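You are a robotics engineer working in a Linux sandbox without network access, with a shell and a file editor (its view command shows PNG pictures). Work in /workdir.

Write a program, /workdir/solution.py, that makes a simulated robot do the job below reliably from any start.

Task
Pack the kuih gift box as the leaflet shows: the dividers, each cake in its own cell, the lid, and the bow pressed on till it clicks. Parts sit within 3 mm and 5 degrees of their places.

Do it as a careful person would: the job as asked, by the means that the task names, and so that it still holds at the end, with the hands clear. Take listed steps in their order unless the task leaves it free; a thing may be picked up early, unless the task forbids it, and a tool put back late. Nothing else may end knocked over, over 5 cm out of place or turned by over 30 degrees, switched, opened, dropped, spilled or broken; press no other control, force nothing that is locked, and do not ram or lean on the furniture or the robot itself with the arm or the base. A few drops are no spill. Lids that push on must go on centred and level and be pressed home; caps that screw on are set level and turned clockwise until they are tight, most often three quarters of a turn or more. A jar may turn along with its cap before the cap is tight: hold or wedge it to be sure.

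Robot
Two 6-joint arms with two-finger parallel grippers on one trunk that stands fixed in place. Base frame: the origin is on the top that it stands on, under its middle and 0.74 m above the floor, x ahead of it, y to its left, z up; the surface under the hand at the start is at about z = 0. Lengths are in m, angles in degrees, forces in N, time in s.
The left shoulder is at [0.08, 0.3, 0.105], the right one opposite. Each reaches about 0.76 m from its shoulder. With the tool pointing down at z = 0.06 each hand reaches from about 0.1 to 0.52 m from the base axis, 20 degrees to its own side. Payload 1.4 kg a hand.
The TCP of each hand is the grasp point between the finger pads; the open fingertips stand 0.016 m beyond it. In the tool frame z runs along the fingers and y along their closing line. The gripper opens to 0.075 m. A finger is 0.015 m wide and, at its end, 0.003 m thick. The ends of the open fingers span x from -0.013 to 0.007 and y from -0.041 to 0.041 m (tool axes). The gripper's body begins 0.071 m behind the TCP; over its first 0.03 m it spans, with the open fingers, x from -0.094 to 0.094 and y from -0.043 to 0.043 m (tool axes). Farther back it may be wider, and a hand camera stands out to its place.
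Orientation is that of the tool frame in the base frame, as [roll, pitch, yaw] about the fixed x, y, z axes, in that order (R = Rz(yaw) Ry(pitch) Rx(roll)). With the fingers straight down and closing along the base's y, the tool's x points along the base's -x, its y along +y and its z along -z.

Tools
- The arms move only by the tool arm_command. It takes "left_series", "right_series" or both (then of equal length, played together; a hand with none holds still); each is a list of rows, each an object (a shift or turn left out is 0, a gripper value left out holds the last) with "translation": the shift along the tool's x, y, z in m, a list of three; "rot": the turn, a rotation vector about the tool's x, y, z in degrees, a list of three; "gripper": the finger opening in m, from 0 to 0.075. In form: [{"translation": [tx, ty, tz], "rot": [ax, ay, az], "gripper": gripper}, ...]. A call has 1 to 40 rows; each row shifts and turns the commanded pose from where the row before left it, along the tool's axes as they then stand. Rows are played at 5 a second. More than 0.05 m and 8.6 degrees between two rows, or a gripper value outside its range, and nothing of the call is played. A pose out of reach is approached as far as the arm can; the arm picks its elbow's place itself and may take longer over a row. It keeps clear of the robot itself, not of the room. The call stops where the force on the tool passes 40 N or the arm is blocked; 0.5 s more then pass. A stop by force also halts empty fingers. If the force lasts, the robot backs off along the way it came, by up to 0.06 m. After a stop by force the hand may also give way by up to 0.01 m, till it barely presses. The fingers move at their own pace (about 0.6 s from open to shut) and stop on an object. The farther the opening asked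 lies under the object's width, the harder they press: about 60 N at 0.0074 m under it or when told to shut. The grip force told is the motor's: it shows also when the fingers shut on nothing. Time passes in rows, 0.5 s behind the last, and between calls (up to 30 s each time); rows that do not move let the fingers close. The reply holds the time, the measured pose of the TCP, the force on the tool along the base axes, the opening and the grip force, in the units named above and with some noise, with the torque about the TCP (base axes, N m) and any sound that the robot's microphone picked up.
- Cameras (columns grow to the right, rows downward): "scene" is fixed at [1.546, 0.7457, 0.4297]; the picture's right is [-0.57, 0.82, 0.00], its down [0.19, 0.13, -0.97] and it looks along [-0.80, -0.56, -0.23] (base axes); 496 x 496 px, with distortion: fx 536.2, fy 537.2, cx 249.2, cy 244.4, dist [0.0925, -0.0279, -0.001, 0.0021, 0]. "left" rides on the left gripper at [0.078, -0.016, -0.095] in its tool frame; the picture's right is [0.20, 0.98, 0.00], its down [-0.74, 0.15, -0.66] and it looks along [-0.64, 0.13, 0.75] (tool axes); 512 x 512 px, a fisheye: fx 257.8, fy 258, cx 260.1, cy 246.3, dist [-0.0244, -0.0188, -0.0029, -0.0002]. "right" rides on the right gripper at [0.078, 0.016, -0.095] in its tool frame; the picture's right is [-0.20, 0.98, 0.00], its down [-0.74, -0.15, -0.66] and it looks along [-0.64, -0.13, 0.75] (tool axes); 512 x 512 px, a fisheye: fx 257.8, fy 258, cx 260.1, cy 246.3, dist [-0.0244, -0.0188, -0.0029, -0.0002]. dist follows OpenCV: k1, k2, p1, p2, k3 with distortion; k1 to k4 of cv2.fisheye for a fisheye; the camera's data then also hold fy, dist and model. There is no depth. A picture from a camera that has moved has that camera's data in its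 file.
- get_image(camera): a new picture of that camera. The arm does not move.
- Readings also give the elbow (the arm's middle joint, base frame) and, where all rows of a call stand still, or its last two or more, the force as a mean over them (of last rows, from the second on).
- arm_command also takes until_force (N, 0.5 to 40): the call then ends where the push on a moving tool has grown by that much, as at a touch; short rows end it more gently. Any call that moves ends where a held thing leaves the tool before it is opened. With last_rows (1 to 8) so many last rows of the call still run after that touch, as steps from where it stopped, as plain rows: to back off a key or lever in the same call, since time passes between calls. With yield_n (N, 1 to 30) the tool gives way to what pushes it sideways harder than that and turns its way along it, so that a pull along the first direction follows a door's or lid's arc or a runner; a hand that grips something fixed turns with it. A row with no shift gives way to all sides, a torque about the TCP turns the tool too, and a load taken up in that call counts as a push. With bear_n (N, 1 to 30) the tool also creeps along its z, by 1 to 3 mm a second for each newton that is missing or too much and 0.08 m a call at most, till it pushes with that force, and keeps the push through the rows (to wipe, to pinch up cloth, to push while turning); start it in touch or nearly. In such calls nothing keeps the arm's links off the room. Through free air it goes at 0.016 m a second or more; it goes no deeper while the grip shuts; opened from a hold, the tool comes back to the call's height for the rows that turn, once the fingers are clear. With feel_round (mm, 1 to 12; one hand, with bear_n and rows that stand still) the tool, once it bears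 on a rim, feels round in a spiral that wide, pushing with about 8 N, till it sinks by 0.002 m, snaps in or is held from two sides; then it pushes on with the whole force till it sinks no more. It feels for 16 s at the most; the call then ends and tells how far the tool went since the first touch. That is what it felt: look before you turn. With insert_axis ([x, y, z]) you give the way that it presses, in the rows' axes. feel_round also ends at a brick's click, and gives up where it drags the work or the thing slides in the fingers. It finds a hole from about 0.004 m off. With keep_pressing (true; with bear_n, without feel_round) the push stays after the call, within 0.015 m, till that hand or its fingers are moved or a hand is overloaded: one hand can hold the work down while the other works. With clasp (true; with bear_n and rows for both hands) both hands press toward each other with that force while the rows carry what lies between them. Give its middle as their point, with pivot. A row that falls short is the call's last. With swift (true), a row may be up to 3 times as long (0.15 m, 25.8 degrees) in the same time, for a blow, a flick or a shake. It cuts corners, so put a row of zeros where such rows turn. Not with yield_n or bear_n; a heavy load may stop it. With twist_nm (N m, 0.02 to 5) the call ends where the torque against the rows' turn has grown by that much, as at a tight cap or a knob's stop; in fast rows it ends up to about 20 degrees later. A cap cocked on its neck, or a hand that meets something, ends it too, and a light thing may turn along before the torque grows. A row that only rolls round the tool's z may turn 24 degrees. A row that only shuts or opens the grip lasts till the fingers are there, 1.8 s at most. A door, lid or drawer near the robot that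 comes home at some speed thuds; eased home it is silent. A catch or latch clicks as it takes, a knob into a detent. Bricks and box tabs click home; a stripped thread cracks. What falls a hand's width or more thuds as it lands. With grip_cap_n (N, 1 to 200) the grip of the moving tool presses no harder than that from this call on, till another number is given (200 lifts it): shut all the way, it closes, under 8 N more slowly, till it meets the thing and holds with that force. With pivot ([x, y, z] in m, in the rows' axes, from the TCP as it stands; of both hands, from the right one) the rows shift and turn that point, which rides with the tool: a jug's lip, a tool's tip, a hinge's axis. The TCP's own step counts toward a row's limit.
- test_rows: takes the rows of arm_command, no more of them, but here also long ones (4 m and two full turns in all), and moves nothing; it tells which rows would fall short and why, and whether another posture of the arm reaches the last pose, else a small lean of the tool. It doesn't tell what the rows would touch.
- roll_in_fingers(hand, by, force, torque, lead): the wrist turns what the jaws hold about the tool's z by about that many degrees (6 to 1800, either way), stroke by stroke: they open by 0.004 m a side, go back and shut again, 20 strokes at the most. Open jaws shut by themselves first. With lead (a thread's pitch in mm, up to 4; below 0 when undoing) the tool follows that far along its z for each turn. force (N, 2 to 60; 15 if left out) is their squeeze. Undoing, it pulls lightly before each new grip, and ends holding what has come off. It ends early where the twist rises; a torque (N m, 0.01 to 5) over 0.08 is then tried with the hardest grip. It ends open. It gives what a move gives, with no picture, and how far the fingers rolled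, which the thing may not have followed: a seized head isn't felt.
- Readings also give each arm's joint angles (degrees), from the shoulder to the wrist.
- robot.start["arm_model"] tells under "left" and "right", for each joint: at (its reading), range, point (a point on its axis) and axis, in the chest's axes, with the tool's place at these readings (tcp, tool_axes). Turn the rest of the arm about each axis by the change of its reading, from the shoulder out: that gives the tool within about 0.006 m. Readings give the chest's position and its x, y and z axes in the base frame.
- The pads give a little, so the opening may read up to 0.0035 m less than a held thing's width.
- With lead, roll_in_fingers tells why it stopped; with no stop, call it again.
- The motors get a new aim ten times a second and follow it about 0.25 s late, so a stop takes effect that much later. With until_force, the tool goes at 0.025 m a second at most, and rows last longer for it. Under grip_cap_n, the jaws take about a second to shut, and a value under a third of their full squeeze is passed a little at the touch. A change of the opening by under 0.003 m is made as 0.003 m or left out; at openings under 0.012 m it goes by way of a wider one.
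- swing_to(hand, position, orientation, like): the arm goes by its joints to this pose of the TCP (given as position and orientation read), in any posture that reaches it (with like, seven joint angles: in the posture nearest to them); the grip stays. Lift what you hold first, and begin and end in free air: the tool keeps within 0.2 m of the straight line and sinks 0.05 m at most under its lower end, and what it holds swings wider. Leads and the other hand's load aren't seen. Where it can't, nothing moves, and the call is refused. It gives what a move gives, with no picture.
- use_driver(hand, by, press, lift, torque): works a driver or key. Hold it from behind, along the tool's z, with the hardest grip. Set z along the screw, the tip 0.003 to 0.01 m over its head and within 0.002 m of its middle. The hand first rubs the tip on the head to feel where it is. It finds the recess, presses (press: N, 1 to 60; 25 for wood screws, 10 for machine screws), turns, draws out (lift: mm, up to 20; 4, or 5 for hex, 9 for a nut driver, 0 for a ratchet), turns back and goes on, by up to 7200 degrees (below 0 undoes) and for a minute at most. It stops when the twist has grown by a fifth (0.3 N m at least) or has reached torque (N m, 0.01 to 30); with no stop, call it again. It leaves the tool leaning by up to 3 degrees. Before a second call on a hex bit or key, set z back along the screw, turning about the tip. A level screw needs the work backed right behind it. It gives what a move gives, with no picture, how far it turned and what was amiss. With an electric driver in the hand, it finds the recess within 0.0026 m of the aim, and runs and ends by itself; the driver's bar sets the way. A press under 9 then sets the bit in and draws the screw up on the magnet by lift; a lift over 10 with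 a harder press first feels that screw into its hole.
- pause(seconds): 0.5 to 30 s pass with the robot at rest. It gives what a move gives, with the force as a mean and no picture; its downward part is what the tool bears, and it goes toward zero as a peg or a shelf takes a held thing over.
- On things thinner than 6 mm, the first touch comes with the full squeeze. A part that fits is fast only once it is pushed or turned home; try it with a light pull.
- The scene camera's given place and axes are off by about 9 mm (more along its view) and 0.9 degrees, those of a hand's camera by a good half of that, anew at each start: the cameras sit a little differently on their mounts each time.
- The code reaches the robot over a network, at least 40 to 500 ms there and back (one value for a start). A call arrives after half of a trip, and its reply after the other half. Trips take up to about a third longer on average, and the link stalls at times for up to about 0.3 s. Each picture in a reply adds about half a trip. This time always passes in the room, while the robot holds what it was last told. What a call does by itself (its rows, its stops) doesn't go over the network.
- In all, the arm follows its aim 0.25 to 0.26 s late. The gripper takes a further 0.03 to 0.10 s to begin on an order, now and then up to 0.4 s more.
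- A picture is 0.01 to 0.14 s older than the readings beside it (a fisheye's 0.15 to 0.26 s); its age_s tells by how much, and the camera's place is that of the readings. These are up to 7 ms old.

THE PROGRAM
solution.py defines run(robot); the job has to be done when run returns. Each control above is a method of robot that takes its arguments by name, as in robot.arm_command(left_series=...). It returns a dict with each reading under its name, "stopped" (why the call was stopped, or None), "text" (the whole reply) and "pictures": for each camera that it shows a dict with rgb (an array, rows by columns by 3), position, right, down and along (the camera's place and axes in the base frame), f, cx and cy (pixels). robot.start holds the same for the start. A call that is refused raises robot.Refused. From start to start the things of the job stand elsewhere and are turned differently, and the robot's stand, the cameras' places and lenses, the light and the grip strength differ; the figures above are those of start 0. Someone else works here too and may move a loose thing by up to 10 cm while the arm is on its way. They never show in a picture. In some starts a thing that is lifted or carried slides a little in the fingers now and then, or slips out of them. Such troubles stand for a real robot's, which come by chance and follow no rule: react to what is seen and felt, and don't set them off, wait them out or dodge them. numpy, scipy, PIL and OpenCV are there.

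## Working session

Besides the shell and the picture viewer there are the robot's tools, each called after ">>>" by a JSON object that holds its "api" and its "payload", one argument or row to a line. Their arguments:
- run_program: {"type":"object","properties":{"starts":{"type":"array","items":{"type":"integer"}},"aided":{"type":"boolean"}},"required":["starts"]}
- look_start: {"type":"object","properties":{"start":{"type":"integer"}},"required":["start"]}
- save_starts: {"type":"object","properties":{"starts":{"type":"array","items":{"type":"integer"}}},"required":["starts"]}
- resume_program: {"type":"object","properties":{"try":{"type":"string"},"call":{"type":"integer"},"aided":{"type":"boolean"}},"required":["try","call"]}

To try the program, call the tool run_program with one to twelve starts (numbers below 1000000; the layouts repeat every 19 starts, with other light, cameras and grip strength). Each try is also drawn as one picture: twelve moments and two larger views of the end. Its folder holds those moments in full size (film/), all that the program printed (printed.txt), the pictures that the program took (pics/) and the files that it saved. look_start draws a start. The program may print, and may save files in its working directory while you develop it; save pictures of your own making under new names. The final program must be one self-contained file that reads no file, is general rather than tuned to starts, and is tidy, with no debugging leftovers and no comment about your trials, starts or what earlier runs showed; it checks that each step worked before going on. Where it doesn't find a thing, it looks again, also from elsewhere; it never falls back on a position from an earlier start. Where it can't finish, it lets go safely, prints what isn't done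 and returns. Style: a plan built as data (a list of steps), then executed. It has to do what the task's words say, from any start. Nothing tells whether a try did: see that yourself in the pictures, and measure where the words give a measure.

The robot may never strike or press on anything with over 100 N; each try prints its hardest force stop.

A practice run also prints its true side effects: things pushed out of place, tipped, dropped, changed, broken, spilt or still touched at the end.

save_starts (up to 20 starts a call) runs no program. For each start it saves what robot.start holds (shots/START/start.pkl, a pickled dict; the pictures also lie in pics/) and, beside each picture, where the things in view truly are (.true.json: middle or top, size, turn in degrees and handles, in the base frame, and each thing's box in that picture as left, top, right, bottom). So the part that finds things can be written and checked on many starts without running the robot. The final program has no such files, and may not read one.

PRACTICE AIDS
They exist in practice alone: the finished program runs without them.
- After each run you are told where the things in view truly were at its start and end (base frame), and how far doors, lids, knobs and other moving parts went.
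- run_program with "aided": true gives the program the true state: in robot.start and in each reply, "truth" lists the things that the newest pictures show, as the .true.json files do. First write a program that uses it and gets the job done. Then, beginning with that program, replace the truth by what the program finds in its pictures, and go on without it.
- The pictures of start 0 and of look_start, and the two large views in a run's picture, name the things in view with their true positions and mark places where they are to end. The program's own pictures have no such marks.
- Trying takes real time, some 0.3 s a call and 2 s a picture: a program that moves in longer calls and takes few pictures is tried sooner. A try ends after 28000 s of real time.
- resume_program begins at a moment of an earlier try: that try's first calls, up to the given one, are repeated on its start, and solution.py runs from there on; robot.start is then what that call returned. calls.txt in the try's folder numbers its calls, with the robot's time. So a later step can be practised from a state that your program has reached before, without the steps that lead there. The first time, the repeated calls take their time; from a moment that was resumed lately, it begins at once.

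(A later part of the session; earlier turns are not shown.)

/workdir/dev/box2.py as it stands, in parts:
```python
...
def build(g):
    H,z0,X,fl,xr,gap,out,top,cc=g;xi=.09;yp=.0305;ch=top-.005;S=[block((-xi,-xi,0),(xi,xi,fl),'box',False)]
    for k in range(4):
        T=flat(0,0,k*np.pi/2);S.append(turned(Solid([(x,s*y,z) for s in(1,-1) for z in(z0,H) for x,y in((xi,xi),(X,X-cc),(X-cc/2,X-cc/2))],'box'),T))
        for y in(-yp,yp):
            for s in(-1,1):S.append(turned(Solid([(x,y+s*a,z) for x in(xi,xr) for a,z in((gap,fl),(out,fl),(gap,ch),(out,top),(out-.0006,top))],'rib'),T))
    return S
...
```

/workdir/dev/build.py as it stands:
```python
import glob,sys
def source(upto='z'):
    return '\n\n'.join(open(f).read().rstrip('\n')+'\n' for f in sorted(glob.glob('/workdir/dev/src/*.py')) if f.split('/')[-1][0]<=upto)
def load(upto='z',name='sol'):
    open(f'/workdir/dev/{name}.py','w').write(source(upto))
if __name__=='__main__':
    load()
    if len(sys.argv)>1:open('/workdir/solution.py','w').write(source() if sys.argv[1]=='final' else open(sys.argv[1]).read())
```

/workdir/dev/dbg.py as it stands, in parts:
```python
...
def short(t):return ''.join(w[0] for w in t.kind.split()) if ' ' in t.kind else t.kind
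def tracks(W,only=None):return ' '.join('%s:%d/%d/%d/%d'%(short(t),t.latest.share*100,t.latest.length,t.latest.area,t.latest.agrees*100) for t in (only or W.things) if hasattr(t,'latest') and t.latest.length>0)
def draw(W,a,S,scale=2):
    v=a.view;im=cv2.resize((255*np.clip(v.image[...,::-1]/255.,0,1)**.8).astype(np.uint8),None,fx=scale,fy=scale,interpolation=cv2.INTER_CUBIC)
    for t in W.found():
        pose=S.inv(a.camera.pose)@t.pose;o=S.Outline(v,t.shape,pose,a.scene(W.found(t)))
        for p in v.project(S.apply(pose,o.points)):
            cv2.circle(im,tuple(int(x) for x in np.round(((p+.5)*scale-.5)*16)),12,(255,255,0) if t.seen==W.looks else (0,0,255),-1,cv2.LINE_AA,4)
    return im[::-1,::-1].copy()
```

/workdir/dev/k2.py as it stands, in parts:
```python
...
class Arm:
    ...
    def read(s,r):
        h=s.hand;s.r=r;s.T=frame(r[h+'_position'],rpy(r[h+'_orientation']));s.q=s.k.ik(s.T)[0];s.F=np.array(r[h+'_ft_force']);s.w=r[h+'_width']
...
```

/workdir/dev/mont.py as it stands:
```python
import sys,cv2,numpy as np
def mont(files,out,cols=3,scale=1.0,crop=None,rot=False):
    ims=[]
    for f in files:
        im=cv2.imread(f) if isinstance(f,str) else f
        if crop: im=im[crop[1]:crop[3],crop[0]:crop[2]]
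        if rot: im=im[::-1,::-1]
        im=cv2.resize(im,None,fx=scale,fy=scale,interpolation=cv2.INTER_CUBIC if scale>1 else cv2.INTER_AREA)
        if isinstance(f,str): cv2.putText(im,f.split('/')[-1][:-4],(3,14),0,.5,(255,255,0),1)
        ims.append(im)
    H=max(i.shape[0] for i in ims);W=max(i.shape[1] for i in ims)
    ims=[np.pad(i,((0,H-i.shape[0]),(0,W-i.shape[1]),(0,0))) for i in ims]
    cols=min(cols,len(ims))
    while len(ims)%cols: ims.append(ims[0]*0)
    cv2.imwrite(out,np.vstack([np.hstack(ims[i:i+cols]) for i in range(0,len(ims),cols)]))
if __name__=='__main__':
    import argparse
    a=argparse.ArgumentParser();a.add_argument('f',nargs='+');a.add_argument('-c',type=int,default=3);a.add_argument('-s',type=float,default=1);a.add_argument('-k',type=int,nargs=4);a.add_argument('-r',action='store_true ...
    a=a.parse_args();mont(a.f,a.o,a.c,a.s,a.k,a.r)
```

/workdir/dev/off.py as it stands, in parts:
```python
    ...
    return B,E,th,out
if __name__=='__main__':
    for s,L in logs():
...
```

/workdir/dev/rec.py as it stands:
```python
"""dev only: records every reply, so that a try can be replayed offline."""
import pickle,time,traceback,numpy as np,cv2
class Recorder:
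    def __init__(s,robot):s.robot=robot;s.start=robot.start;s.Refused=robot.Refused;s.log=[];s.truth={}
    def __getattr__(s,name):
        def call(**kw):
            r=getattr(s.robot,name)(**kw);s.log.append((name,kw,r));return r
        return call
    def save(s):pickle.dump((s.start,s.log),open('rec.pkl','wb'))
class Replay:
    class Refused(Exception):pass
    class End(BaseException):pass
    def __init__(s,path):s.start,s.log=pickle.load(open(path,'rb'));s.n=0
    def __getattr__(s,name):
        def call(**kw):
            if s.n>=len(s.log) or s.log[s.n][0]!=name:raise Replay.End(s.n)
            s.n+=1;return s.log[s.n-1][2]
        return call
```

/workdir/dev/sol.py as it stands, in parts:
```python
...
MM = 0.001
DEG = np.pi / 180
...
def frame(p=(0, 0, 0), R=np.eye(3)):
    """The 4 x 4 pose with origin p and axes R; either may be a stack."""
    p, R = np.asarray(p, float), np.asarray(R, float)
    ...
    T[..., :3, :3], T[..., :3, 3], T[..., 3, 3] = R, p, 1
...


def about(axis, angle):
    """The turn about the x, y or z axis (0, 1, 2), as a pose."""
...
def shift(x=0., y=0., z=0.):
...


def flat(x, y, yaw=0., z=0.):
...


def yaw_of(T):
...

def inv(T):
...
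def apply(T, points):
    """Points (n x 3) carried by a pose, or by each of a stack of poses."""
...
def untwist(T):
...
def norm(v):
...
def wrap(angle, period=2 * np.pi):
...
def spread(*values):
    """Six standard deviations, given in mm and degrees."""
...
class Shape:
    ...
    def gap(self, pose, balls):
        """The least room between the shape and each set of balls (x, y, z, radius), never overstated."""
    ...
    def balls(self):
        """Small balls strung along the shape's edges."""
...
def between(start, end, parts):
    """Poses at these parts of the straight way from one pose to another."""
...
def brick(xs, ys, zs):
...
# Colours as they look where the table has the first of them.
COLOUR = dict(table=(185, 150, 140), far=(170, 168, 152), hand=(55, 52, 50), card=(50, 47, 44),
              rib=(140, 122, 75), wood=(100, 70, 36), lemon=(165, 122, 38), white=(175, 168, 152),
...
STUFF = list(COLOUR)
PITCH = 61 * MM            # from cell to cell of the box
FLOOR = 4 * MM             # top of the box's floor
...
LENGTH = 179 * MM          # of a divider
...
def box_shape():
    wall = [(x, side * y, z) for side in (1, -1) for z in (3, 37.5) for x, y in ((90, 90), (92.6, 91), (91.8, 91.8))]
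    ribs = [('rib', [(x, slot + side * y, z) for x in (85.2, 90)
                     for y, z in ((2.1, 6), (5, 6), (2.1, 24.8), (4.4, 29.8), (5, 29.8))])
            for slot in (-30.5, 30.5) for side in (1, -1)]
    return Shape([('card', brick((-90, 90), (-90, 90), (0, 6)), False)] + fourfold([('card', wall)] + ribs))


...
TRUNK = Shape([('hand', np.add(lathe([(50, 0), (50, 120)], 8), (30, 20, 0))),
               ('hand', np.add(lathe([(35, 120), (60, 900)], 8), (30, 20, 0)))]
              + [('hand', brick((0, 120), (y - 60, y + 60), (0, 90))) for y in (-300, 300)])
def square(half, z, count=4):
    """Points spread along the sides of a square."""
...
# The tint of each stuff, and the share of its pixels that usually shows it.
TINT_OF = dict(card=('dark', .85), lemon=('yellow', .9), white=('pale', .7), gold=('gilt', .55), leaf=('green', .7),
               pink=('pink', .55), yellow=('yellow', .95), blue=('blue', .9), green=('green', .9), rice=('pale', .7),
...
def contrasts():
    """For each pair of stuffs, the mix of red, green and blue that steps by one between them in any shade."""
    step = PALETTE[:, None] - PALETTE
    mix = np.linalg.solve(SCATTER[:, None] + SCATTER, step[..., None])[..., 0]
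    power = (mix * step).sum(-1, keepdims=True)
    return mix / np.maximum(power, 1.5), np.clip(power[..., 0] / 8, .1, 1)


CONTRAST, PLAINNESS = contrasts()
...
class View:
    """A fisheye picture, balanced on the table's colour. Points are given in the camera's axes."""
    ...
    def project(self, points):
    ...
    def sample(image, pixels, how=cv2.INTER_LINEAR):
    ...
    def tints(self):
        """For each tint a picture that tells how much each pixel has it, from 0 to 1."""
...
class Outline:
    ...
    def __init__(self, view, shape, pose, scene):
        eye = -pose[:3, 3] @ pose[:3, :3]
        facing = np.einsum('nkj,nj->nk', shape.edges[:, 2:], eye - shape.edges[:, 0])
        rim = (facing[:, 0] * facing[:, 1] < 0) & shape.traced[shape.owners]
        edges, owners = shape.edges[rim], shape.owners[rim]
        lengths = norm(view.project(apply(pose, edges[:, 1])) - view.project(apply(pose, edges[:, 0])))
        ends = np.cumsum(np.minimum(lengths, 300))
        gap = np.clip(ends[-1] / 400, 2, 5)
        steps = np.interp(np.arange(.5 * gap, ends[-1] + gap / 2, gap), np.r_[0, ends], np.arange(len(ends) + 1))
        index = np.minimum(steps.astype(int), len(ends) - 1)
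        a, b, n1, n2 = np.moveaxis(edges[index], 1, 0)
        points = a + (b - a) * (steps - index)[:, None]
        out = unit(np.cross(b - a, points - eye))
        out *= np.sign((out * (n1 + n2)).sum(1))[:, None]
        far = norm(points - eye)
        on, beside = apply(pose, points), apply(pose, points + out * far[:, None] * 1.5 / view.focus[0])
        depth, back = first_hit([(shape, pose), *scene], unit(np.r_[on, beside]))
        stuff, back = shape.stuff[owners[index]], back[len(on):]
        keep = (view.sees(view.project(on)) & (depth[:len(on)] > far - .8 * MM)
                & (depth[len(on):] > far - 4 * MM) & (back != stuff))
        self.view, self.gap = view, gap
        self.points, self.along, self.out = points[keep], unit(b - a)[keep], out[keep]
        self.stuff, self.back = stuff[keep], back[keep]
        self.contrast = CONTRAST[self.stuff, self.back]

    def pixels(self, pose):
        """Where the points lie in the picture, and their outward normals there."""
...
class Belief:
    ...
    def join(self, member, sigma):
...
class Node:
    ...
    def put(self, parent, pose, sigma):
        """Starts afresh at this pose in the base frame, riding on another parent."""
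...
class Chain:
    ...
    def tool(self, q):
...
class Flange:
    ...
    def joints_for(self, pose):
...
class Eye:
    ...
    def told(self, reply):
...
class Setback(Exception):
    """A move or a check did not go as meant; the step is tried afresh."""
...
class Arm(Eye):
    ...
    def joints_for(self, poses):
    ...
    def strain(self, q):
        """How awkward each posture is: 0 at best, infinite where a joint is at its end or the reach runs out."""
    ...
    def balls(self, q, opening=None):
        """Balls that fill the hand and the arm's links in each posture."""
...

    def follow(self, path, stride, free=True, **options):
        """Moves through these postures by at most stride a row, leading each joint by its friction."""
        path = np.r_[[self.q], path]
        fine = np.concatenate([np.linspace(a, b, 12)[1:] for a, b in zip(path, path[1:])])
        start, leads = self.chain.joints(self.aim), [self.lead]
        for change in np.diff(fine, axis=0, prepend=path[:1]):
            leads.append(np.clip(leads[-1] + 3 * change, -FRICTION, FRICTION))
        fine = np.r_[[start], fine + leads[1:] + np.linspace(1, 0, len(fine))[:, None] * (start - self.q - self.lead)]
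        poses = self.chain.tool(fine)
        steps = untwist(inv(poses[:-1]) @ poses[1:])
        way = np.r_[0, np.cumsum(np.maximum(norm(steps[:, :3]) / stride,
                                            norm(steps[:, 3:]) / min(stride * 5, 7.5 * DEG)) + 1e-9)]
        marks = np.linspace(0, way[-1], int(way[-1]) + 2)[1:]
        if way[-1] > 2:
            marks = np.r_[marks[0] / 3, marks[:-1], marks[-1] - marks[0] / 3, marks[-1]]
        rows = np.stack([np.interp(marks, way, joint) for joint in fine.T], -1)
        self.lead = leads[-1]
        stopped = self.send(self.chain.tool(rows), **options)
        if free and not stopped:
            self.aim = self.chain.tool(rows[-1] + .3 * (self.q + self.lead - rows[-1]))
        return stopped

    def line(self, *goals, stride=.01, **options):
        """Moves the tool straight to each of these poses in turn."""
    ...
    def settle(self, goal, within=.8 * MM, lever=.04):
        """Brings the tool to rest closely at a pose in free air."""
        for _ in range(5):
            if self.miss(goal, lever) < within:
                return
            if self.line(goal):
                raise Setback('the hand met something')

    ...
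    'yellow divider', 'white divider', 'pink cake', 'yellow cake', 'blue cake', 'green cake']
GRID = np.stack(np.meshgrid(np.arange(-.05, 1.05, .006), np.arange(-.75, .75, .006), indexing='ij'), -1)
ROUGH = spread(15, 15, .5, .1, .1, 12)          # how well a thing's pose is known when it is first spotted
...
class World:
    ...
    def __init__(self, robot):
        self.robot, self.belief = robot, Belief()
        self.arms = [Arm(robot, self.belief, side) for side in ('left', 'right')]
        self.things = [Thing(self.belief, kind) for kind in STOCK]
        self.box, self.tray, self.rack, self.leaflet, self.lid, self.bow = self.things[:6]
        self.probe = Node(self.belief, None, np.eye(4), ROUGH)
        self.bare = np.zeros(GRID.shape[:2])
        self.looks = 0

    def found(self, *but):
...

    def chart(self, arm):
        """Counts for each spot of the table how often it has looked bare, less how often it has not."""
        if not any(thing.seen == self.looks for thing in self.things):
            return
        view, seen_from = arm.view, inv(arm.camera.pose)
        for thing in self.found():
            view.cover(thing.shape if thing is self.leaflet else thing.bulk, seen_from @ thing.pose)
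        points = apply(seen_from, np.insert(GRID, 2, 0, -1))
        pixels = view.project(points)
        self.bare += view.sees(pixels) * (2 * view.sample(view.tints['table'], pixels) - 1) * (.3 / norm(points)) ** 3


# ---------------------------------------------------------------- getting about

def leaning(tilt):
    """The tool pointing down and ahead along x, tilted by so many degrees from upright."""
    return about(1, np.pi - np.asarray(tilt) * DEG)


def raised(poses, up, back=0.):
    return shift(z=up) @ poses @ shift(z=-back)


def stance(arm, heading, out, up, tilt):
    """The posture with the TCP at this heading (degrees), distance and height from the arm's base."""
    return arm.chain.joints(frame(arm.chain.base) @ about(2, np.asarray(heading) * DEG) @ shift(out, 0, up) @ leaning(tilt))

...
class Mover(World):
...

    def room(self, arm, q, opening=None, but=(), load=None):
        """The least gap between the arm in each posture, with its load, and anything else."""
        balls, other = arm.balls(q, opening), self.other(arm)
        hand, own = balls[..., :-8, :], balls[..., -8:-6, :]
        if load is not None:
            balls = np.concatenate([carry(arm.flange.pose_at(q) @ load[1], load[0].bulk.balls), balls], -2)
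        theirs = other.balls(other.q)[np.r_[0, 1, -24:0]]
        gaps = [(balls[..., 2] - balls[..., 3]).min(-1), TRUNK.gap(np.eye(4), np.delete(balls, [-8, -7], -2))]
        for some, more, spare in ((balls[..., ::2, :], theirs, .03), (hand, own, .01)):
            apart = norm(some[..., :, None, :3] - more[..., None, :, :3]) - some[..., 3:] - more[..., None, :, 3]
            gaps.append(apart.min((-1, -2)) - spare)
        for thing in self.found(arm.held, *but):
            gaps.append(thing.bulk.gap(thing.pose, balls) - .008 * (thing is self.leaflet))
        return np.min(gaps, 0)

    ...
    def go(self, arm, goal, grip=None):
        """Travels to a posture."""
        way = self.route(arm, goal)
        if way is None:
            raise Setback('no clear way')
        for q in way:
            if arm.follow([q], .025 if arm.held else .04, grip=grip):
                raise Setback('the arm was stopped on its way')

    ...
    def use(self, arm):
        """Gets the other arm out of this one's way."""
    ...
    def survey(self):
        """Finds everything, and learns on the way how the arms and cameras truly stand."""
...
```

```bash
cd /workdir/dev && cat > /tmp/p10.py <<'EOF'
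p='/workdir/dev/src/g_world.py';s=open(p).read()
a=s.index("    def chart(")
s=s[:a]+'''    def chart(self, arm):
        """Notes the spots of the table that this picture shows to be bare."""
        if any(thing.seen == self.looks for thing in self.things):
            points = apply(inv(arm.camera.pose), np.insert(GRID, 2, 0, -1))
            bare = cv2.erode(arm.view.tints['table'] * arm.view.clear, np.ones((5, 5)))
            self.bare |= (arm.view.sample(bare, arm.view.project(points)) > .8) & (norm(points) < .7)

    @staticmethod
    def cells(points):
        """Where points lie on the grid, as pixels."""
        return ((points[..., :2] - GRID[0, 0]) / CELL)[..., ::-1]

    def floor_plan(self, *but):
        """For each spot of the grid, how far it is from the table's edge and from the things on it."""
        table, taken = self.bare.astype(np.uint8), np.zeros(self.bare.shape, np.uint8)
        for thing in self.found():
            for corners in thing.bulk.corners:
                hull = cv2.convexHull(self.cells(apply(thing.pose, corners)).round().astype(np.int32))
                cv2.fillConvexPoly(table, hull, int(thing is not self.leaflet))
                if thing not in but and thing.parent not in but:
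                    cv2.fillConvexPoly(taken, hull, 1)
        table = cv2.morphologyEx(table, cv2.MORPH_CLOSE, np.ones((15, 15)))
        self.bare |= table > 0
        taken[TRUNK.gap(np.eye(4), np.insert(GRID, [2, 2], .02, -1)[..., None, :]) < 0] = 1
        return cv2.distanceTransform(table * (1 - taken), cv2.DIST_L2, 5) * CELL - CELL
'''
s=s.replace("self.bare = np.zeros(GRID.shape[:2])","self.bare = np.zeros(GRID.shape[:2], bool)")
s=s.replace("GRID = np.stack(np.meshgrid(np.arange(-.05, 1.05, .006), np.arange(-.75, .75, .006), indexing='ij'), -1)","CELL = 6 * MM\nGRID = np.stack(np.meshgrid(np.arange(-.05, 1.05, CELL), np.arange(-.75, .75, CELL), indexing='ij'), -1)")
s=s.replace("        self.bare |= table > 0\n","")
open(p,'w').write(s)
p='/workdir/dev/src/h_moves.py';s=open(p).read()
s=s.replace("def room(self, arm, q, opening=None, but=(), load=None):","def room(self, arm, q, opening=None, but=(), load=None, alone=False):")
s=s.replace("for some, more, spare in ((balls[..., ::2, :], theirs, .03), (hand, own, .01)):","for some, more, spare in [(hand, own, .01)] + [(balls[..., ::2, :], theirs, .03)] * (not alone):")
open(p,'w').write(s)
EOF
python3 /tmp/p10.py
cat > src/i_ways.py <<'EOF'
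# ---------------------------------------------------------------- choosing grips

def pinch(x, low, tilt):
    """The tool in a thing's axes, its pads at x and its lowest point at low (mm), tilted by so many degrees."""
    rise = 9 * np.sin(abs(tilt) * DEG) + 8 * np.cos(tilt * DEG)
    return shift(x * MM, 0, (low + rise) * MM) @ leaning(tilt) @ shift(2 * MM, 0, -6 * MM)


class Hold:
    """The ways to grip a kind of thing: variants (tool pose, cost), each in all turns of the thing's symmetry."""

    def __init__(self, turns, variants, width, spare, force):
        poses, costs = zip(*variants)
        self.grasps = about(2, np.arange(turns) * 2 * np.pi / turns)[:, None] @ np.array(poses)
        self.costs, self.width, self.spare, self.force = np.array(costs), width * MM, spare * MM, force


def upright(low, tilts):
    return [(pinch(0, low, tilt), ((tilt - 12) / 30) ** 2) for tilt in tilts]


CAKE_TILTS = (-8, 2, 12, 20, 28, 35, 42)
DIVIDER = Hold(2, [(pinch(x, 10, tilt), (tilt / 50) ** 4 + max(-x - 50 + tilt / 3, 0) ** 2 / 1500)
                   for x in (-77, -70, -62, -54, -46, -8) for tilt in (0, 10, 20, 28, 35, 41, 46, 50, 53, 55)], 3, 14, 200)
HOLDS = {
    'yellow divider': DIVIDER,
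    'white divider': DIVIDER,
    **{tint + ' cake': Hold(4, upright(6, CAKE_TILTS), 32, 18, 3.5) for tint in ('pink', 'yellow', 'blue', 'green')},
    'red cake': Hold(24, upright(4.5, CAKE_TILTS), 35, 18, 3.5),
    'lid': Hold(4, [(about(2, turn * DEG) @ pose, cost) for turn in range(0, 90, 15)
                    for pose, cost in upright(19.5, (0, 10, 18, 25, 32, 38, 44))], 15.6, 22, 200),
    'bow': Hold(24, upright(14, CAKE_TILTS), 45, 20, 20),
    'box': Hold(4, [(shift(0, 91.5 * MM) @ about(2, turn) @ pinch(x, 23, tilt), (tilt / 45) ** 2 + abs(x) / 150)
                    for turn in (0, np.pi) for x in (-59, 0, 59) for tilt in (0, 12, 24, 36, 46)], 3, 18, 30),
}
PICK_LIFTS = ((0, 0), (.012, .003), (.028, .028))       # up and back along the tool: at the thing, above it, hovering
PUT_LIFTS = ((0, 0), (.05, 0))


@dataclass
class Way:
    """One way to do a step: the arm, the thing, the tool in the thing's axes and the thing's place in the box."""
    cost: float
    arm: Arm
    thing: Thing
    grasp: np.ndarray
    place: np.ndarray


class Planner(Mover):
    """Weighs the grips by reach and by room."""

    def __init__(self, robot):
        super().__init__(robot)
        self.packed = {}

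    def efforts(self, arm, poses, lifts, opening=None, but=()):
        """The cost of having the tool at each pose and above it; room counts if an opening is given."""
        q = arm.joints_for(np.array([raised(poses, *lift) for lift in lifts]))
        cost = arm.strain(q).max(0)
        able = np.isfinite(cost)
        if opening and able.any():
            room = self.room(arm, q[:, able], opening, but, alone=True).min(0)
            cost[able] += np.where(room > MM, 2 * MM / np.maximum(room, MM), np.inf)
        return cost

    def picks(self, arm, thing, but=()):
        hold = HOLDS[thing.kind]
        under = [self.rack] * ('divider' in thing.kind) + [self.tray] * ('cake' in thing.kind)
        return hold.costs + self.efforts(arm, thing.pose @ hold.grasps, PICK_LIFTS, hold.width + hold.spare,
                                         (thing, *under, *but))

    def puts(self, arm, step, boxes, but=None):
        hold = HOLDS[step.kind]
        poses = (boxes @ raised(step.place, .01 * ('divider' in step.kind)))[..., None, None, :, :] @ hold.grasps
        return self.efforts(arm, poses, PUT_LIFTS, but and hold.width + 5 * MM, but)

    def spares(self, step):
        return [thing for thing in self.found(*self.packed.values()) if thing.kind == step.kind]

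    def way(self, step, things=None):
        """The best way to do a step with the box where it stands, or None."""
        best, grasps = None, HOLDS[step.kind].grasps
        for arm, thing in itertools.product(self.arms, things or self.spares(step)):
            picks = self.picks(arm, thing)
            if np.isfinite(picks).any():
                puts = self.puts(arm, step, self.box.pose, (thing,))
                costs = picks.min(0) + puts.min(0) + .3 * norm(arm.pose[:3, 3] - thing.pose[:3, 3])
                k = costs.argmin()
                if costs[k] < (best.cost if best else np.inf):
                    grasp = grasps[picks[:, k].argmin(), k]
                    best = Way(costs[k], arm, thing, grasp, step.place @ grasps[puts[:, k].argmin(), k] @ inv(grasp))
        return best

    def footing(self, plan, poses, half=97):
        """The least room round a square footprint at each pose."""
        points = np.concatenate([square(half, 0, 7), brick((-half, half), (-half, half), [0]), square(55, 0), square(18, 0, 1)])
        return View.sample(plan, self.cells(apply(poses, points * MM))).min(-1)

    def slide(self, thing, goal, plan):
        """A way for a flat thing over the table to a goal, as a stack of poses, or None."""
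        start, parts = thing.pose, np.linspace(0, 1, 13)
        corners = [goal, frame(goal[:3, 3], start[:3, :3]), frame(start[:3, 3], goal[:3, :3])]
        for corner in corners:
            poses = np.r_[between(start, corner, parts), between(corner, goal, parts[1:])]
            room = self.footing(plan, poses)
            if (room >= np.minimum(room[0] - 2 * MM, .008)).all():
                return poses

    def drag(self, poses):
        """The best arm and grip on the box's wall to lead it through these poses, or None."""
        hold, choices = HOLDS['box'], []
        grasps, inside = hold.grasps.reshape(-1, 4, 4), [t for t in self.found() if t.parent is self.box]
        for arm in self.arms:
            cost = self.picks(arm, self.box).ravel() + arm.strain(arm.joints_for(poses[:, None] @ grasps)).max(0)
            choices += [(cost[k], arm, grasps[k]) for k in np.argsort(cost)[:8] if np.isfinite(cost[k])]
        for _, arm, grasp in sorted(choices, key=lambda choice: choice[0]):
            q = arm.joints_for(np.r_[poses @ grasp, [raised(poses[-1] @ grasp, *PICK_LIFTS[-1])]])
            if np.isfinite(arm.strain(q)).all() and self.room(arm, q, .02, (self.box, *inside), alone=True).min() > 6 * MM:
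                return arm, grasp

    def ease(self, steps):
        """What these steps cost on average with the box where it stands; the first of them has to be possible."""
        total = 0
        for step in steps:
            ways = [self.way(step, [thing]) for thing in self.spares(step)]
            costs = [way.cost if way else 20 for way in ways]
            if step is steps[0] and min(costs) >= 20:
                return np.inf
            total += np.mean(costs)
        return total / len(steps)

    def stand(self, steps):
        """A better stand for the box, with its way there and the grip for it; None if it is well where it is."""
        box, plan = self.box, self.floor_plan(self.box)
        here, now = box.local, self.ease(steps)
        if now < 2:
            return None
        spots = GRID[::4, ::4][plan[::4, ::4] > .1]
        spots = spots[norm(spots - here[:2, 3]) < .4]
        turns = np.arange(-90, 90, 15)[:, None] * DEG
        poses = flat(*spots.T, yaw_of(here) + turns).reshape(-1, 4, 4)
        poses = poses[self.footing(plan, poses) > .012]
        turned = abs(wrap(yaw_of(poses) - yaw_of(here), 2 * np.pi if self.packed else np.pi / 2))
        fuss = .5 + norm(poses[:, :2, 3] - here[:2, 3]) + .15 * turned
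        rough = fuss.copy()
        for step in steps:
            costs = np.full((len(self.spares(step)), len(poses)), 20.)
            for arm in self.arms:
                picks = np.array([self.picks(arm, thing, (box,)).min(0) for thing in self.spares(step)])
                if np.isfinite(picks).any():
                    costs = np.minimum(costs, (picks[:, None] + self.puts(arm, step, poses).min(1)).min(-1))
            rough += costs.mean(0) / len(steps)
        best, tried = None, 0
        for k in np.argsort(rough):
            if rough[k] > now - .1 or tried > (12 if best else 80):
                break
            if not np.isfinite(rough[k]):
                continue
            goal = poses[k] if self.packed else poses[k] @ about(2, -wrap(yaw_of(poses[k]) - yaw_of(here), 2 * np.pi)
                                                                 + wrap(yaw_of(poses[k]) - yaw_of(here), np.pi / 2))
            path = self.slide(box, goal, plan)
            if path is None:
                continue
            tried += 1
            rough[(norm(poses[:, :2, 3] - goal[:2, 3]) < .03) & (abs(wrap(yaw_of(poses) - yaw_of(poses[k]))) < .3)] = np.inf
            box.local = poses[k]
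            cost = self.ease(steps) + fuss[k]
            box.local = here
            grip = cost < now and self.drag(path)
            if grip:
                now, best = cost, (path, *grip, inv(goal) @ poses[k])
        return best
EOF
cat > src/k_plan.py <<'EOF'
# ---------------------------------------------------------------- the plan

@dataclass(eq=False)
class Step:
    """One part of the leaflet: its picture's number, the kind of part and its place in the box's axes."""
    picture: int
    kind: str
    place: np.ndarray


def in_cell(picture, tint, column, row):
    return Step(picture, tint + ' cake', shift(column * PITCH, row * PITCH, FLOOR))


PLAN = [
    Step(2, 'yellow divider', flat(0, PITCH / 2, 0, FLOOR)),
    Step(2, 'yellow divider', flat(0, -PITCH / 2, 0, FLOOR)),
    Step(3, 'white divider', flat(PITCH / 2, 0, np.pi / 2, FLOOR)),
    Step(3, 'white divider', flat(-PITCH / 2, 0, np.pi / 2, FLOOR)),
    in_cell(4, 'yellow', 1, 1), in_cell(4, 'pink', 0, 1), in_cell(4, 'blue', -1, 1),
    in_cell(5, 'red', 0, 0), in_cell(5, 'green', 1, 0), in_cell(5, 'green', -1, 0),
    in_cell(6, 'blue', 1, -1), in_cell(6, 'pink', 0, -1), in_cell(6, 'yellow', -1, -1),
    Step(7, 'lid', shift(z=24 * MM)),
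    Step(8, 'bow', shift(z=42 * MM)),
]
EOF
cat > sim.py <<'EOF'
"""dev: planning without pictures, things put where they truly are."""
from off import *
import sol
LEAF={}
def layout_truth(s):
    T=[]
    for c in('scene','left','right'):
        for t in json.load(open(f'/workdir/shots/{s}/pics/000_{c}.true.json'))['things']:
            if not any(u['name']==t['name'] and norm(np.subtract(u['centre'],t['centre']))<.01 for u in T):T.append(t)
    return T
if __name__=='__main__':
    for s in range(19):print(s,len(layout_truth(s)),end='; ')
EOF
python3 build.py && python3 sim.py
```

```text
0 16; 1 16; 2 16; 3 16; 4 16; 5 16; 6 16; 7 16; 8 16; 9 16; 10 16; 11 16; 12 16; 13 16; 14 16; 15 16; 16 16; 17 16; 18 16; 
```

```bash
cd /workdir/dev && cat > src/j_work.py <<'EOF'
# ---------------------------------------------------------------- the work

def apart(a, b):
    """The distance and the angle between two poses."""
    step = untwist(inv(a) @ b)
    return norm(step[:3]), norm(step[3:])


class Packer(Planner):
    """Does the steps of the plan, and checks each."""

    def confirm(self, arm, thing, expected=None):
        """Makes sure by a picture that a thing is there, and about where it was expected."""
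        if not self.look(arm, thing):
            raise Setback(f'the {thing.kind} is not seen')
        if expected is not None and (np.array(apart(thing.pose, expected)) > (.012, 10 * DEG)).any():
            raise Setback(f'the {thing.kind} is not where it was')

    def shift_tool(self, arm, *goals, stride=.01):
        if arm.line(*goals, stride=stride):
            raise Setback('the hand met something')

    def seize(self, arm, thing, grasp):
        """Brings the open fingers round a thing, looking on the way, and shuts them."""
        hold, planned = HOLDS[thing.kind], thing.pose
        self.go(self.use(arm), arm.joints_for(raised(planned @ grasp, *PICK_LIFTS[-1])), grip=hold.width + hold.spare)
        self.confirm(arm, thing, planned)
        self.shift_tool(arm, *raised(thing.pose @ grasp, *np.array(PICK_LIFTS[:0:-1]).T)[1:])
        self.confirm(arm, thing, planned)
        arm.settle(thing.pose @ grasp, MM)
        width = arm.grip(0, hold.force)
        arm.held = thing
        thing.put(arm.tool, thing.pose, spread(1.5, 1.5, 1, 1.5, 1, 2))
        if abs(width - hold.width) > 5 * MM:
            raise Setback(f'the grip on the {thing.kind} is amiss')

    def release(self, arm, parent, spare=8 * MM):
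        thing, arm.held = arm.held, None
        thing.put(parent, thing.pose, spread(1.5, 1.5, 1.5, 1, 1, 2))
        arm.grip(HOLDS[thing.kind].width + spare)

    def lay_flat(self, thing):
        thing.put(None, flat(*thing.pose[:2, 3], yaw_of(thing.pose)), spread(2, 2, .3, .1, .1, 1.5))

    def stage(self, steps):
        """Slides the box by its wall to where these steps are in good reach."""
        stand = self.stand(steps)
        if stand:
            path, arm, grasp, relabel = stand
            self.seize(arm, self.box, grasp)
            self.shift_tool(arm, *raised(path[1:] @ grasp, 1.5 * MM), path[-1] @ grasp, stride=.012)
            self.release(arm, None, 14 * MM)
            self.lay_flat(self.box)
            self.box.local = self.box.local @ relabel
            self.box.put(None, self.box.pose, spread(2, 2, .3, .1, .1, 1.5))
            self.shift_tool(arm, *[raised(arm.pose, *lift) for lift in PICK_LIFTS[1:]])
            self.confirm(arm, self.box)

    def fetch(self, way):
        """Picks a part up and brings it over its place."""
        arm, thing = way.arm, way.thing
        self.seize(arm, thing, way.grasp)
        self.shift_tool(arm, *[raised(arm.pose, *lift) for lift in PICK_LIFTS[1:]], stride=.008)
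        self.confirm(arm, thing)
        planned = self.box.pose
        self.go(arm, arm.joints_for(self.bearing(way, shift(z=PUT_LIFTS[-1][0]))))
        self.look(arm, thing, self.box)

    def bearing(self, way, offset):
        """The tool pose that has the held part at its place, but for an offset in the place's axes."""
        return self.box.pose @ way.place @ offset @ inv(way.thing.local)

    def set_cake(self, way):
        arm = way.arm
        self.shift_tool(arm, self.bearing(way, shift(z=.05)), self.bearing(way, shift(z=.006)))
        self.look(arm, way.thing, self.box)
        arm.settle(self.bearing(way, shift(z=.003)), .7 * MM)
        self.shift_tool(arm, self.bearing(way, shift(z=-.5 * MM)))
        self.release(arm, self.box)
        self.shift_tool(arm, raised(arm.pose, .05))

    def slot_divider(self, way):
        """Dips the far end in behind the rim, leads it to the far wall and lowers the near end after it."""
        arm, ahead = way.arm, np.sign(way.grasp[0, 0] * -1)

        def pose(height, along, dip):
            far_end = shift(ahead * LENGTH / 2)
            return self.bearing(way, shift(ahead * along, 0, height - FLOOR) @ far_end @ about(1, ahead * dip * DEG) @ inv(far_end))

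        self.shift_tool(arm, pose(.048, -.009, 2), pose(.034, -.009, 4.5))
        self.look(arm, way.thing, self.box)
        arm.settle(pose(.0305, -.009, 4.5), MM, .12)
        self.look(arm, way.thing, self.box)
        arm.settle(pose(.0295, -.009, 4.5), MM, .12)
        heights = FLOOR + np.arange(0, .013, MM)
        q = arm.joints_for(np.array([pose(height, 0, 0) for height in heights]))
        low = heights[np.argmax(np.r_[self.room(arm, q, .011)[:-1] > 1.5 * MM, True])]
        self.shift_tool(arm, pose(.0295, .002, 4.5), stride=.004)
        self.shift_tool(arm, pose(.0295, .002, 0), pose(.022, .001, 0), pose(low, .001, 0), stride=.004)
        self.low = low
        self.look(arm, way.thing, self.box)
        self.release(arm, self.box)
        self.shift_tool(arm, raised(arm.pose, .02, .005), raised(arm.pose, .04, .02))
EOF
sed -i 's/self.shift_tool(arm, \*raised(thing.pose @ grasp, \*np.array(PICK_LIFTS\[:0:-1\]).T)\[1:\])/self.shift_tool(arm, raised(thing.pose @ grasp, *PICK_LIFTS[1]))/' src/j_work.py
cat > harness.py <<'EOF'
"""dev: runs a function on a Packer with logging, drawn pictures and a recording."""
import sys,os,time,traceback,pickle;sys.path.insert(0,'/workdir/dev')
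import sol,dbg,cv2,numpy as np
from sol import *
from rec import Recorder,Replay
np.set_printoptions(precision=1,suppress=True,linewidth=200)
U=spread(1,1,1,1,1,1)
LOG=[]
def log(*a):LOG.append(' '.join(str(x) for x in a))
def instrument(W,out='.',draw=True):
    look=W.look
    def lk(arm,*wanted):
        r=look(arm,*wanted)
        log('look',W.looks,arm.side,dbg.tracks(W,wanted) if wanted else '','MISSED '+','.join(dbg.short(t) for t in W.things if t.missed) if any(t.missed for t in W.things) else '', 'inhand %s'%(untwist(arm.held.local)/U) if arm.held else '')
        if draw:cv2.imwrite(f'{out}/L{W.looks:03d}.jpg',dbg.draw(W,arm,sol),[1,88])
        return r
    W.look=lk
    for a in W.arms:
        def send(poses,grip=None,a=a,f=a.send,**kw):
            r=f(poses,grip,**kw);e=a.told(a.reply)
            ex=[x for x in a.reply['text'].split('\n') if not x.startswith(('left_','right_','time','chest'))]
            log(' ',len(W.robot.log) if isinstance(W.robot,Recorder) else W.robot.n,'t%.0f'%a.reply['time'],a.side[0],len(poses),'p',a.pose[:3,3]*1e3,'lag',(poses[-1]-e)[:3,3]*1e3,'F',a.force,'w%.1f g%.1f'%(a.opening*1e3,a.reply[a.side+'_grip_force']),r or '',' '.join(ex)[:200])
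            return r
        a.send=send
def main(robot,job,out='.'):
    R=robot if isinstance(robot,Replay) else Recorder(robot);W=Packer(R);instrument(W,out);t0=time.time()
    try:job(W)
    except Replay.End as e:print('replay ends at',e)
    except Exception:
        print(traceback.format_exc()[-700:])
    print('real %.0fs cpu %.0fs looks %d'%(time.time()-t0,time.process_time(),W.looks))
    open(out+'/log.txt','w').write('\n'.join(LOG))
    if R is not robot:R.save()
    return W
def err(W,way):return untwist(inv(W.box.pose@way.place)@way.thing.pose)/U
EOF
cat > x1.py <<'EOF'
import sys;sys.path.insert(0,'/workdir/dev')
from harness import *
def job(W):
    W.rise();W.survey();log('surveyed');t0=time.time()
    pickle.dump(dict(things=[(t.kind,t.pose) for t in W.things],bare=W.bare),open('world.pkl','wb'))
    W.stage(PLAN[:4]);print('staged %.0fs'%(time.time()-t0),W.box.pose[:2,3]*1e3,yaw_of(W.box.pose)/DEG)
    for k,step in enumerate(PLAN[:7]):
        if k==4:W.stage(PLAN[4:13])
        way=W.way(step);log('STEP',k,step.kind,way.arm.side,way.cost,untwist(way.grasp)/U)
        W.fetch(way)
        (W.slot_divider if k<4 else W.set_cake)(way);W.packed[step]=way.thing
        W.look(way.arm,way.thing,W.box);print(k,step.kind,'%.1f'%way.cost,W.low,err(W,way));log('ERR',err(W,way))
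def run(robot):main(robot,job)
EOF
python3 build.py x1.py 2>&1; python3 -c "import x1"
```

```text
(no output)
```

>>> {"api": "run_program", "payload": {
  "starts": [0]
}}

```text
start 0: the program ran to its end; ended at 55 s after 33 calls; force stops 0; side effects: none; picture: runs/010_start0/film.png
truly, at the start (base frame, m): gift box middle [0.498, -0.01, 0.019], turned 57.0 degrees; yellow divider middle [0.761, 0.117, 0.017], turned 171.0 degrees; yellow divider middle [0.756, 0.085, 0.017], turned 171.0 degrees; white divider middle [0.751, 0.054, 0.017], turned 171.0 degrees; white divider middle [0.747, 0.022, 0.017], turned 171.0 degrees; yellow tapioca cake middle [0.202, 0.043, 0.018], turned 179.0 degrees; pink layer cake middle [0.263, 0.113, 0.018], turned -174.0 degrees; blue rice cake middle [0.136, 0.038, 0.018], turned -178.0 degrees; green rice cake middle [0.268, 0.048, 0.018], turned -171.0 degrees; red bean cake middle [0.131, 0.104, 0.017], turned -175.0 degrees; green rice cake middle [0.272, -0.018, 0.018], turned -179.0 degrees; blue rice cake middle [0.141, -0.028, 0.018], turned -172.0 degrees; pink layer cake middle [0.197, 0.109, 0.018], turned -176.0 degrees; yellow tapioca cake middle [0.207, -0.023, 0.018], turned -180.0 degrees; clear lid middle [0.78, -0.131, 0.016], turned -177.0 degrees; ribbon bow middle [0.137, -0.168, 0.018], turned -165.0 degrees
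truly, at the end (base frame, m): gift box middle [0.506, -0.025, 0.019], turned 100.0 degrees; yellow divider middle [0.761, 0.117, 0.017], turned 171.0 degrees; yellow divider middle [0.756, 0.085, 0.017], turned 171.0 degrees; white divider middle [0.751, 0.054, 0.017], turned 171.0 degrees; white divider middle [0.747, 0.022, 0.017], turned 171.0 degrees; yellow tapioca cake middle [0.202, 0.043, 0.018], turned 179.0 degrees; pink layer cake middle [0.263, 0.113, 0.018], turned -174.0 degrees; blue rice cake middle [0.136, 0.038, 0.018], turned -178.0 degrees; green rice cake middle [0.268, 0.048, 0.018], turned -171.0 degrees; red bean cake middle [0.131, 0.104, 0.017], turned -175.0 degrees; green rice cake middle [0.272, -0.018, 0.018], turned -179.0 degrees; blue rice cake middle [0.141, -0.028, 0.018], turned -172.0 degrees; pink layer cake middle [0.197, 0.109, 0.018], turned -176.0 degrees; yellow tapioca cake middle [0.207, -0.023, 0.018], turned -180.0 degrees; clear lid middle [0.78, -0.131, 0.016], turned -177.0 degrees; ribbon bow middle [0.137, -0.168, 0.018], turned -165.0 degrees
Traceback (most recent call last):
  File "/workdir/dev/harness.py", line 27, in main
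    try:job(W)
        ~~~^^^
  File "solution.py", line 6, in job
    W.stage(PLAN[:4]);print('staged %.0fs'%(time.time()-t0),W.box.pose[:2,3]*1e3,yaw_of(W.box.pose)/DEG)
    ~~~~~~~^^^^^^^^^^
  File "/workdir/dev/sol.py", line 1501, in stage
    self.confirm(arm, self.box)
    ~~~~~~~~~~~~^^^^^^^^^^^^^^^
  File "/workdir/dev/sol.py", line 1459, in confirm
    raise Setback(f'the {thing.kind} is not seen')
sol.Setback: the box is not seen

real 62s cpu 13s looks 12
```

```bash
cd /workdir/runs/010_start0; tail -n 16 log.txt | cut -c1-260; python3 ../../dev/mont.py L010.jpg L011.jpg L012.jpg -c 3 -s .62
```

```text
look 8 right  MISSED wd 
  20 t30 r 8 p [ 301.4 -125.6  325.7] lag [ 0.4 -0.3  1.2] F [-0.1  1.1  1.8] w15.0 g0.1  right joints allow a turn about the tool's z of: [120.0, -120.0]
look 9 right  MISSED wd 
  22 t32 r 7 p [ 256.1 -300.6  326.1] lag [-1.4 -0.6 -0.5] F [0.4 0.5 0.5] w15.0 g0.0  right joints allow a turn about the tool's z of: [130.0, -130.0]
surveyed
  23 t37 l 5 p [242.7 372.  328.1] lag [-0.2  0.8 -0.8] F [ 0.9 -0.8 -3. ] w74.9 g0.0  left joints allow a turn about the tool's z of: [130.0, -130.0]
  24 t40 r 14 p [413.8  28.1  91.9] lag [ 1.2  0.4 -1.8] F [-0.6 -1.1  0.9] w21.1 g0.0  right joints allow a turn about the tool's z of: [140.0, -100.0]
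look 10 right box:57/1225/38375/113 MISSED wd 
  26 t43 r 7 p [420.5  35.8  53.7] lag [-1.1  0.9 -4.1] F [4.  2.7 1.5] w21.1 g0.1  right joints allow a turn about the tool's z of: [140.0, -100.0]
look 11 right box:51/1090/45575/111 MISSED wd 
  28 t45 r 2 p [421.4  36.3  38.1] lag [-1.   1.2 -3.2] F [ 1.  -0.1  1.5] w21.1 g0.0  right joints allow a turn about the tool's z of: [140.0, -100.0]
  29 t48 r 2 p [421.3  37.1  36. ] lag [-1.   0.4 -1.1] F [0.8 0.5 1. ] w2.9 g30.2  right joints allow a turn about the tool's z of: [140.0, -100.0]
  30 t52 r 16 p [417.1 -40.3  36.5] lag [-3.8 10.5 -0.7] F [ 0.8 -0.5  0. ] w2.9 g30.1  right joints allow a turn about the tool's z of: [190.0, -40.0]
  31 t53 r 2 p [414.8 -35.1  37. ] lag [ 0.4  1.  -2.1] F [-0.9 -0.3 -0.6] w17.0 g0.0  right joints allow a turn about the tool's z of: [190.0, -40.0]
  32 t55 r 9 p [414.9 -40.8  90.7] lag [ 1.7 -4.3  3.3] F [-0.2  1.  -0.3] w17.0 g0.0  right joints allow a turn about the tool's z of: [190.0, -40.0]
look 12 right box:61/1215/40524/38 MISSED wd 
```

View /workdir/dev/v.png

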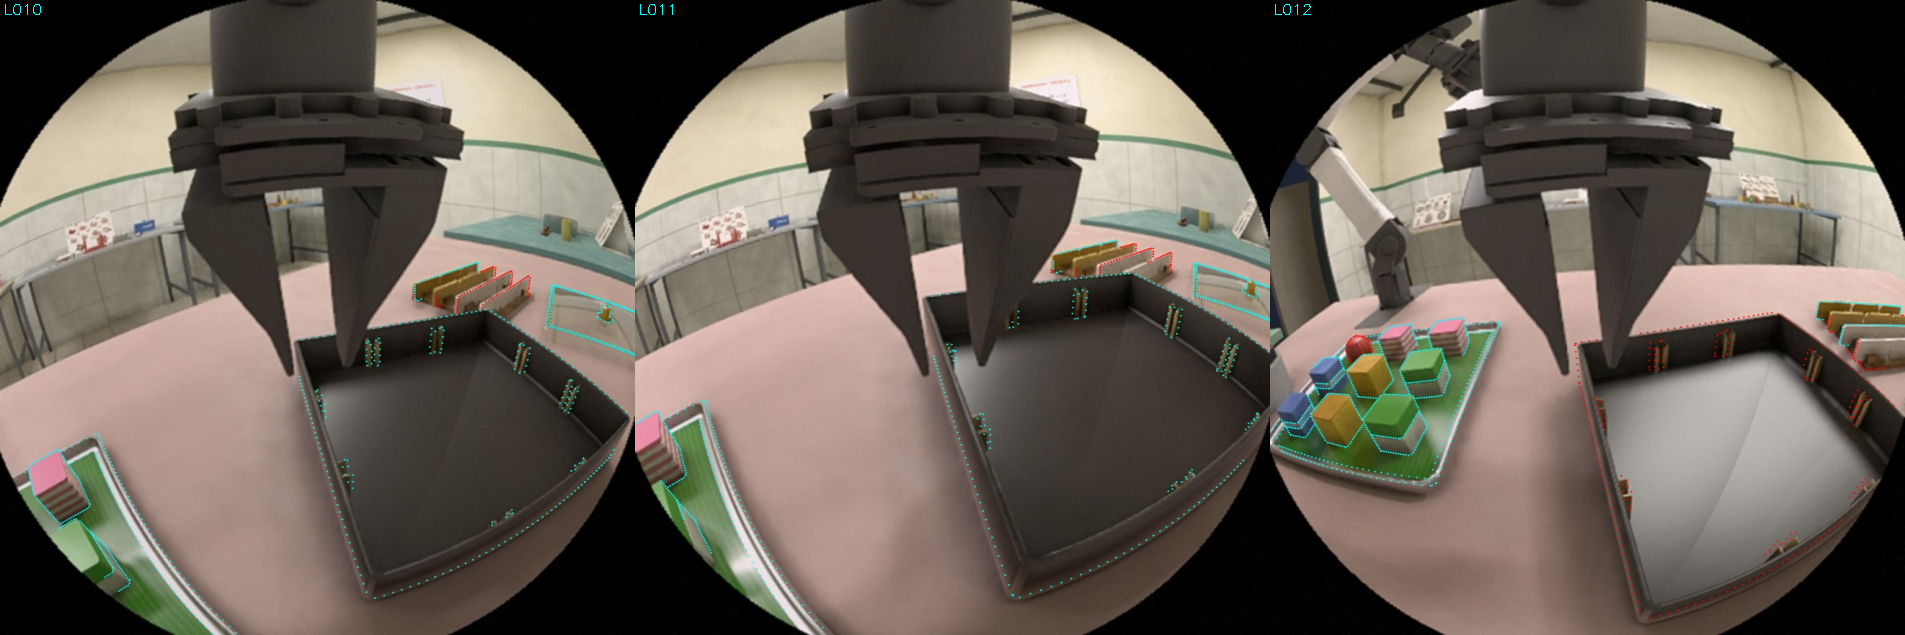

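```bash
cd /workdir/dev && cat > /tmp/p11.py <<'EOF'
def sub(p,*pairs):
    p='/workdir/dev/'+p;s=open(p).read()
    for a,b in zip(pairs[::2],pairs[1::2]):
        assert a in s,(p,a)
        s=s.replace(a,b)
    open(p,'w').write(s)
EOF
cp /tmp/p11.py ed.py; cat > t.py <<'EOF'
from ed import sub
sub('src/b_things.py',"card=(50, 47, 44),","card=(50, 47, 44), floor=(58, 55, 52),","[('card', brick((-90, 90), (-90, 90), (0, 6)), False)]","[('floor', brick((-90, 90), (-90, 90), (0, 6)), False)]","card=('dark', .85)","card=('dark', .7)")
sub('src/c_seeing.py',"(depth[len(on):] > far - 4 * MM) & (back != stuff))","(depth[len(on):] > far - 4 * MM) & (PLAINNESS[stuff, back] > 0))","np.clip(power[..., 0] / 8, .1, 1)","np.clip(power[..., 0] / 8, .1, 1) * (power[..., 0] > .2)")
sub('src/f_arm.py',"def follow(self, path, stride, free=True, **options):","def follow(self, path, stride, free=False, **options):","            if self.line(goal):","            if self.line(goal, free=True):")
sub('src/h_moves.py',".025 if arm.held else .04, grip=grip)",".025 if arm.held else .04, free=True, grip=grip)")
sub('harness.py',"if not x.startswith(('left_','right_','time','chest'))]","if not x.startswith(('left','right','time','chest'))]","        a.send=send\n","""        a.send=send
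        def follow(path,stride,a=a,f=a.follow,**kw):
            r=f(path,stride,**kw);g=a.chain.tool(np.array(path[-1]));e=a.chain.tool(a.q)
            LOG[-1]+=' miss %s %.1f'%((e-g)[:3,3]*1e3,sol.apart(e,g)[1]/DEG);return r
        a.follow=follow
""")
EOF
python3 t.py && python3 build.py x1.py && python3 -c "
from sol import *
i=STUFF.index;print(PLAINNESS[i('card'),i('floor')],[(a,b) for a in STUFF for b in STUFF if a<b and PLAINNESS[i(a),i(b)]==0])"
```

```text
0.0 [('far', 'white'), ('card', 'hand'), ('card', 'floor'), ('floor', 'hand'), ('gold', 'lemon')]
```

>>> {"api": "run_program", "payload": {
  "starts": [0]
}}

```text
start 0: the program ran to its end; ended at 79 s after 55 calls; force stops 0; side effects: kuih rest is still touched; picture: runs/011_start0/film.png
truly, at the start (base frame, m): gift box middle [0.498, -0.01, 0.019], turned 57.0 degrees; yellow divider middle [0.761, 0.117, 0.017], turned 171.0 degrees; yellow divider middle [0.756, 0.085, 0.017], turned 171.0 degrees; white divider middle [0.751, 0.054, 0.017], turned 171.0 degrees; white divider middle [0.747, 0.022, 0.017], turned 171.0 degrees; yellow tapioca cake middle [0.202, 0.043, 0.018], turned 179.0 degrees; pink layer cake middle [0.263, 0.113, 0.018], turned -174.0 degrees; blue rice cake middle [0.136, 0.038, 0.018], turned -178.0 degrees; green rice cake middle [0.268, 0.048, 0.018], turned -171.0 degrees; red bean cake middle [0.131, 0.104, 0.017], turned -175.0 degrees; green rice cake middle [0.272, -0.018, 0.018], turned -179.0 degrees; blue rice cake middle [0.141, -0.028, 0.018], turned -172.0 degrees; pink layer cake middle [0.197, 0.109, 0.018], turned -176.0 degrees; yellow tapioca cake middle [0.207, -0.023, 0.018], turned -180.0 degrees; clear lid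 middle [0.78, -0.131, 0.016], turned -177.0 degrees; ribbon bow middle [0.137, -0.168, 0.018], turned -165.0 degrees
truly, at the end (base frame, m): gift box middle [0.499, -0.01, 0.019], turned 58.0 degrees; yellow divider middle [0.482, -0.036, 0.017], turned 148.0 degrees; yellow divider middle [0.757, 0.085, 0.017], turned 172.0 degrees; white divider middle [0.752, 0.054, 0.017], turned 172.0 degrees; white divider middle [0.748, 0.022, 0.017], turned 172.0 degrees; yellow tapioca cake middle [0.202, 0.043, 0.018], turned 179.0 degrees; pink layer cake middle [0.263, 0.113, 0.018], turned -174.0 degrees; blue rice cake middle [0.136, 0.038, 0.018], turned -178.0 degrees; green rice cake middle [0.268, 0.048, 0.018], turned -171.0 degrees; red bean cake middle [0.131, 0.104, 0.017], turned -175.0 degrees; green rice cake middle [0.272, -0.018, 0.018], turned -179.0 degrees; blue rice cake middle [0.141, -0.028, 0.018], turned -172.0 degrees; pink layer cake middle [0.197, 0.109, 0.018], turned -176.0 degrees; yellow tapioca cake middle [0.207, -0.023, 0.018], turned -180.0 degrees; clear lid middle [0.78, -0.131, 0.016], turned -177.0 degrees; divider rest middle [0.754, 0.07, 0.007], turned 172.0 degrees
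staged 3s [500.8  -9.3] 147.5947767587993
0 yellow divider 2.5 0.011 [-1.2  0.8  8.6 -0.2  0.5  0.4]
Traceback (most recent call last):
  File "/workdir/dev/harness.py", line 31, in main
    try:job(W)
        ~~~^^^
  File "solution.py", line 10, in job
    W.fetch(way)
    ~~~~~~~^^^^^
  File "/workdir/dev/sol.py", line 1506, in fetch
    self.seize(arm, thing, way.grasp)
    ~~~~~~~~~~^^^^^^^^^^^^^^^^^^^^^^^
  File "/workdir/dev/sol.py", line 1479, in seize
    raise Setback(f'the grip on the {thing.kind} is amiss')
sol.Setback: the grip on the yellow divider is amiss

real 94s cpu 15s looks 19
```

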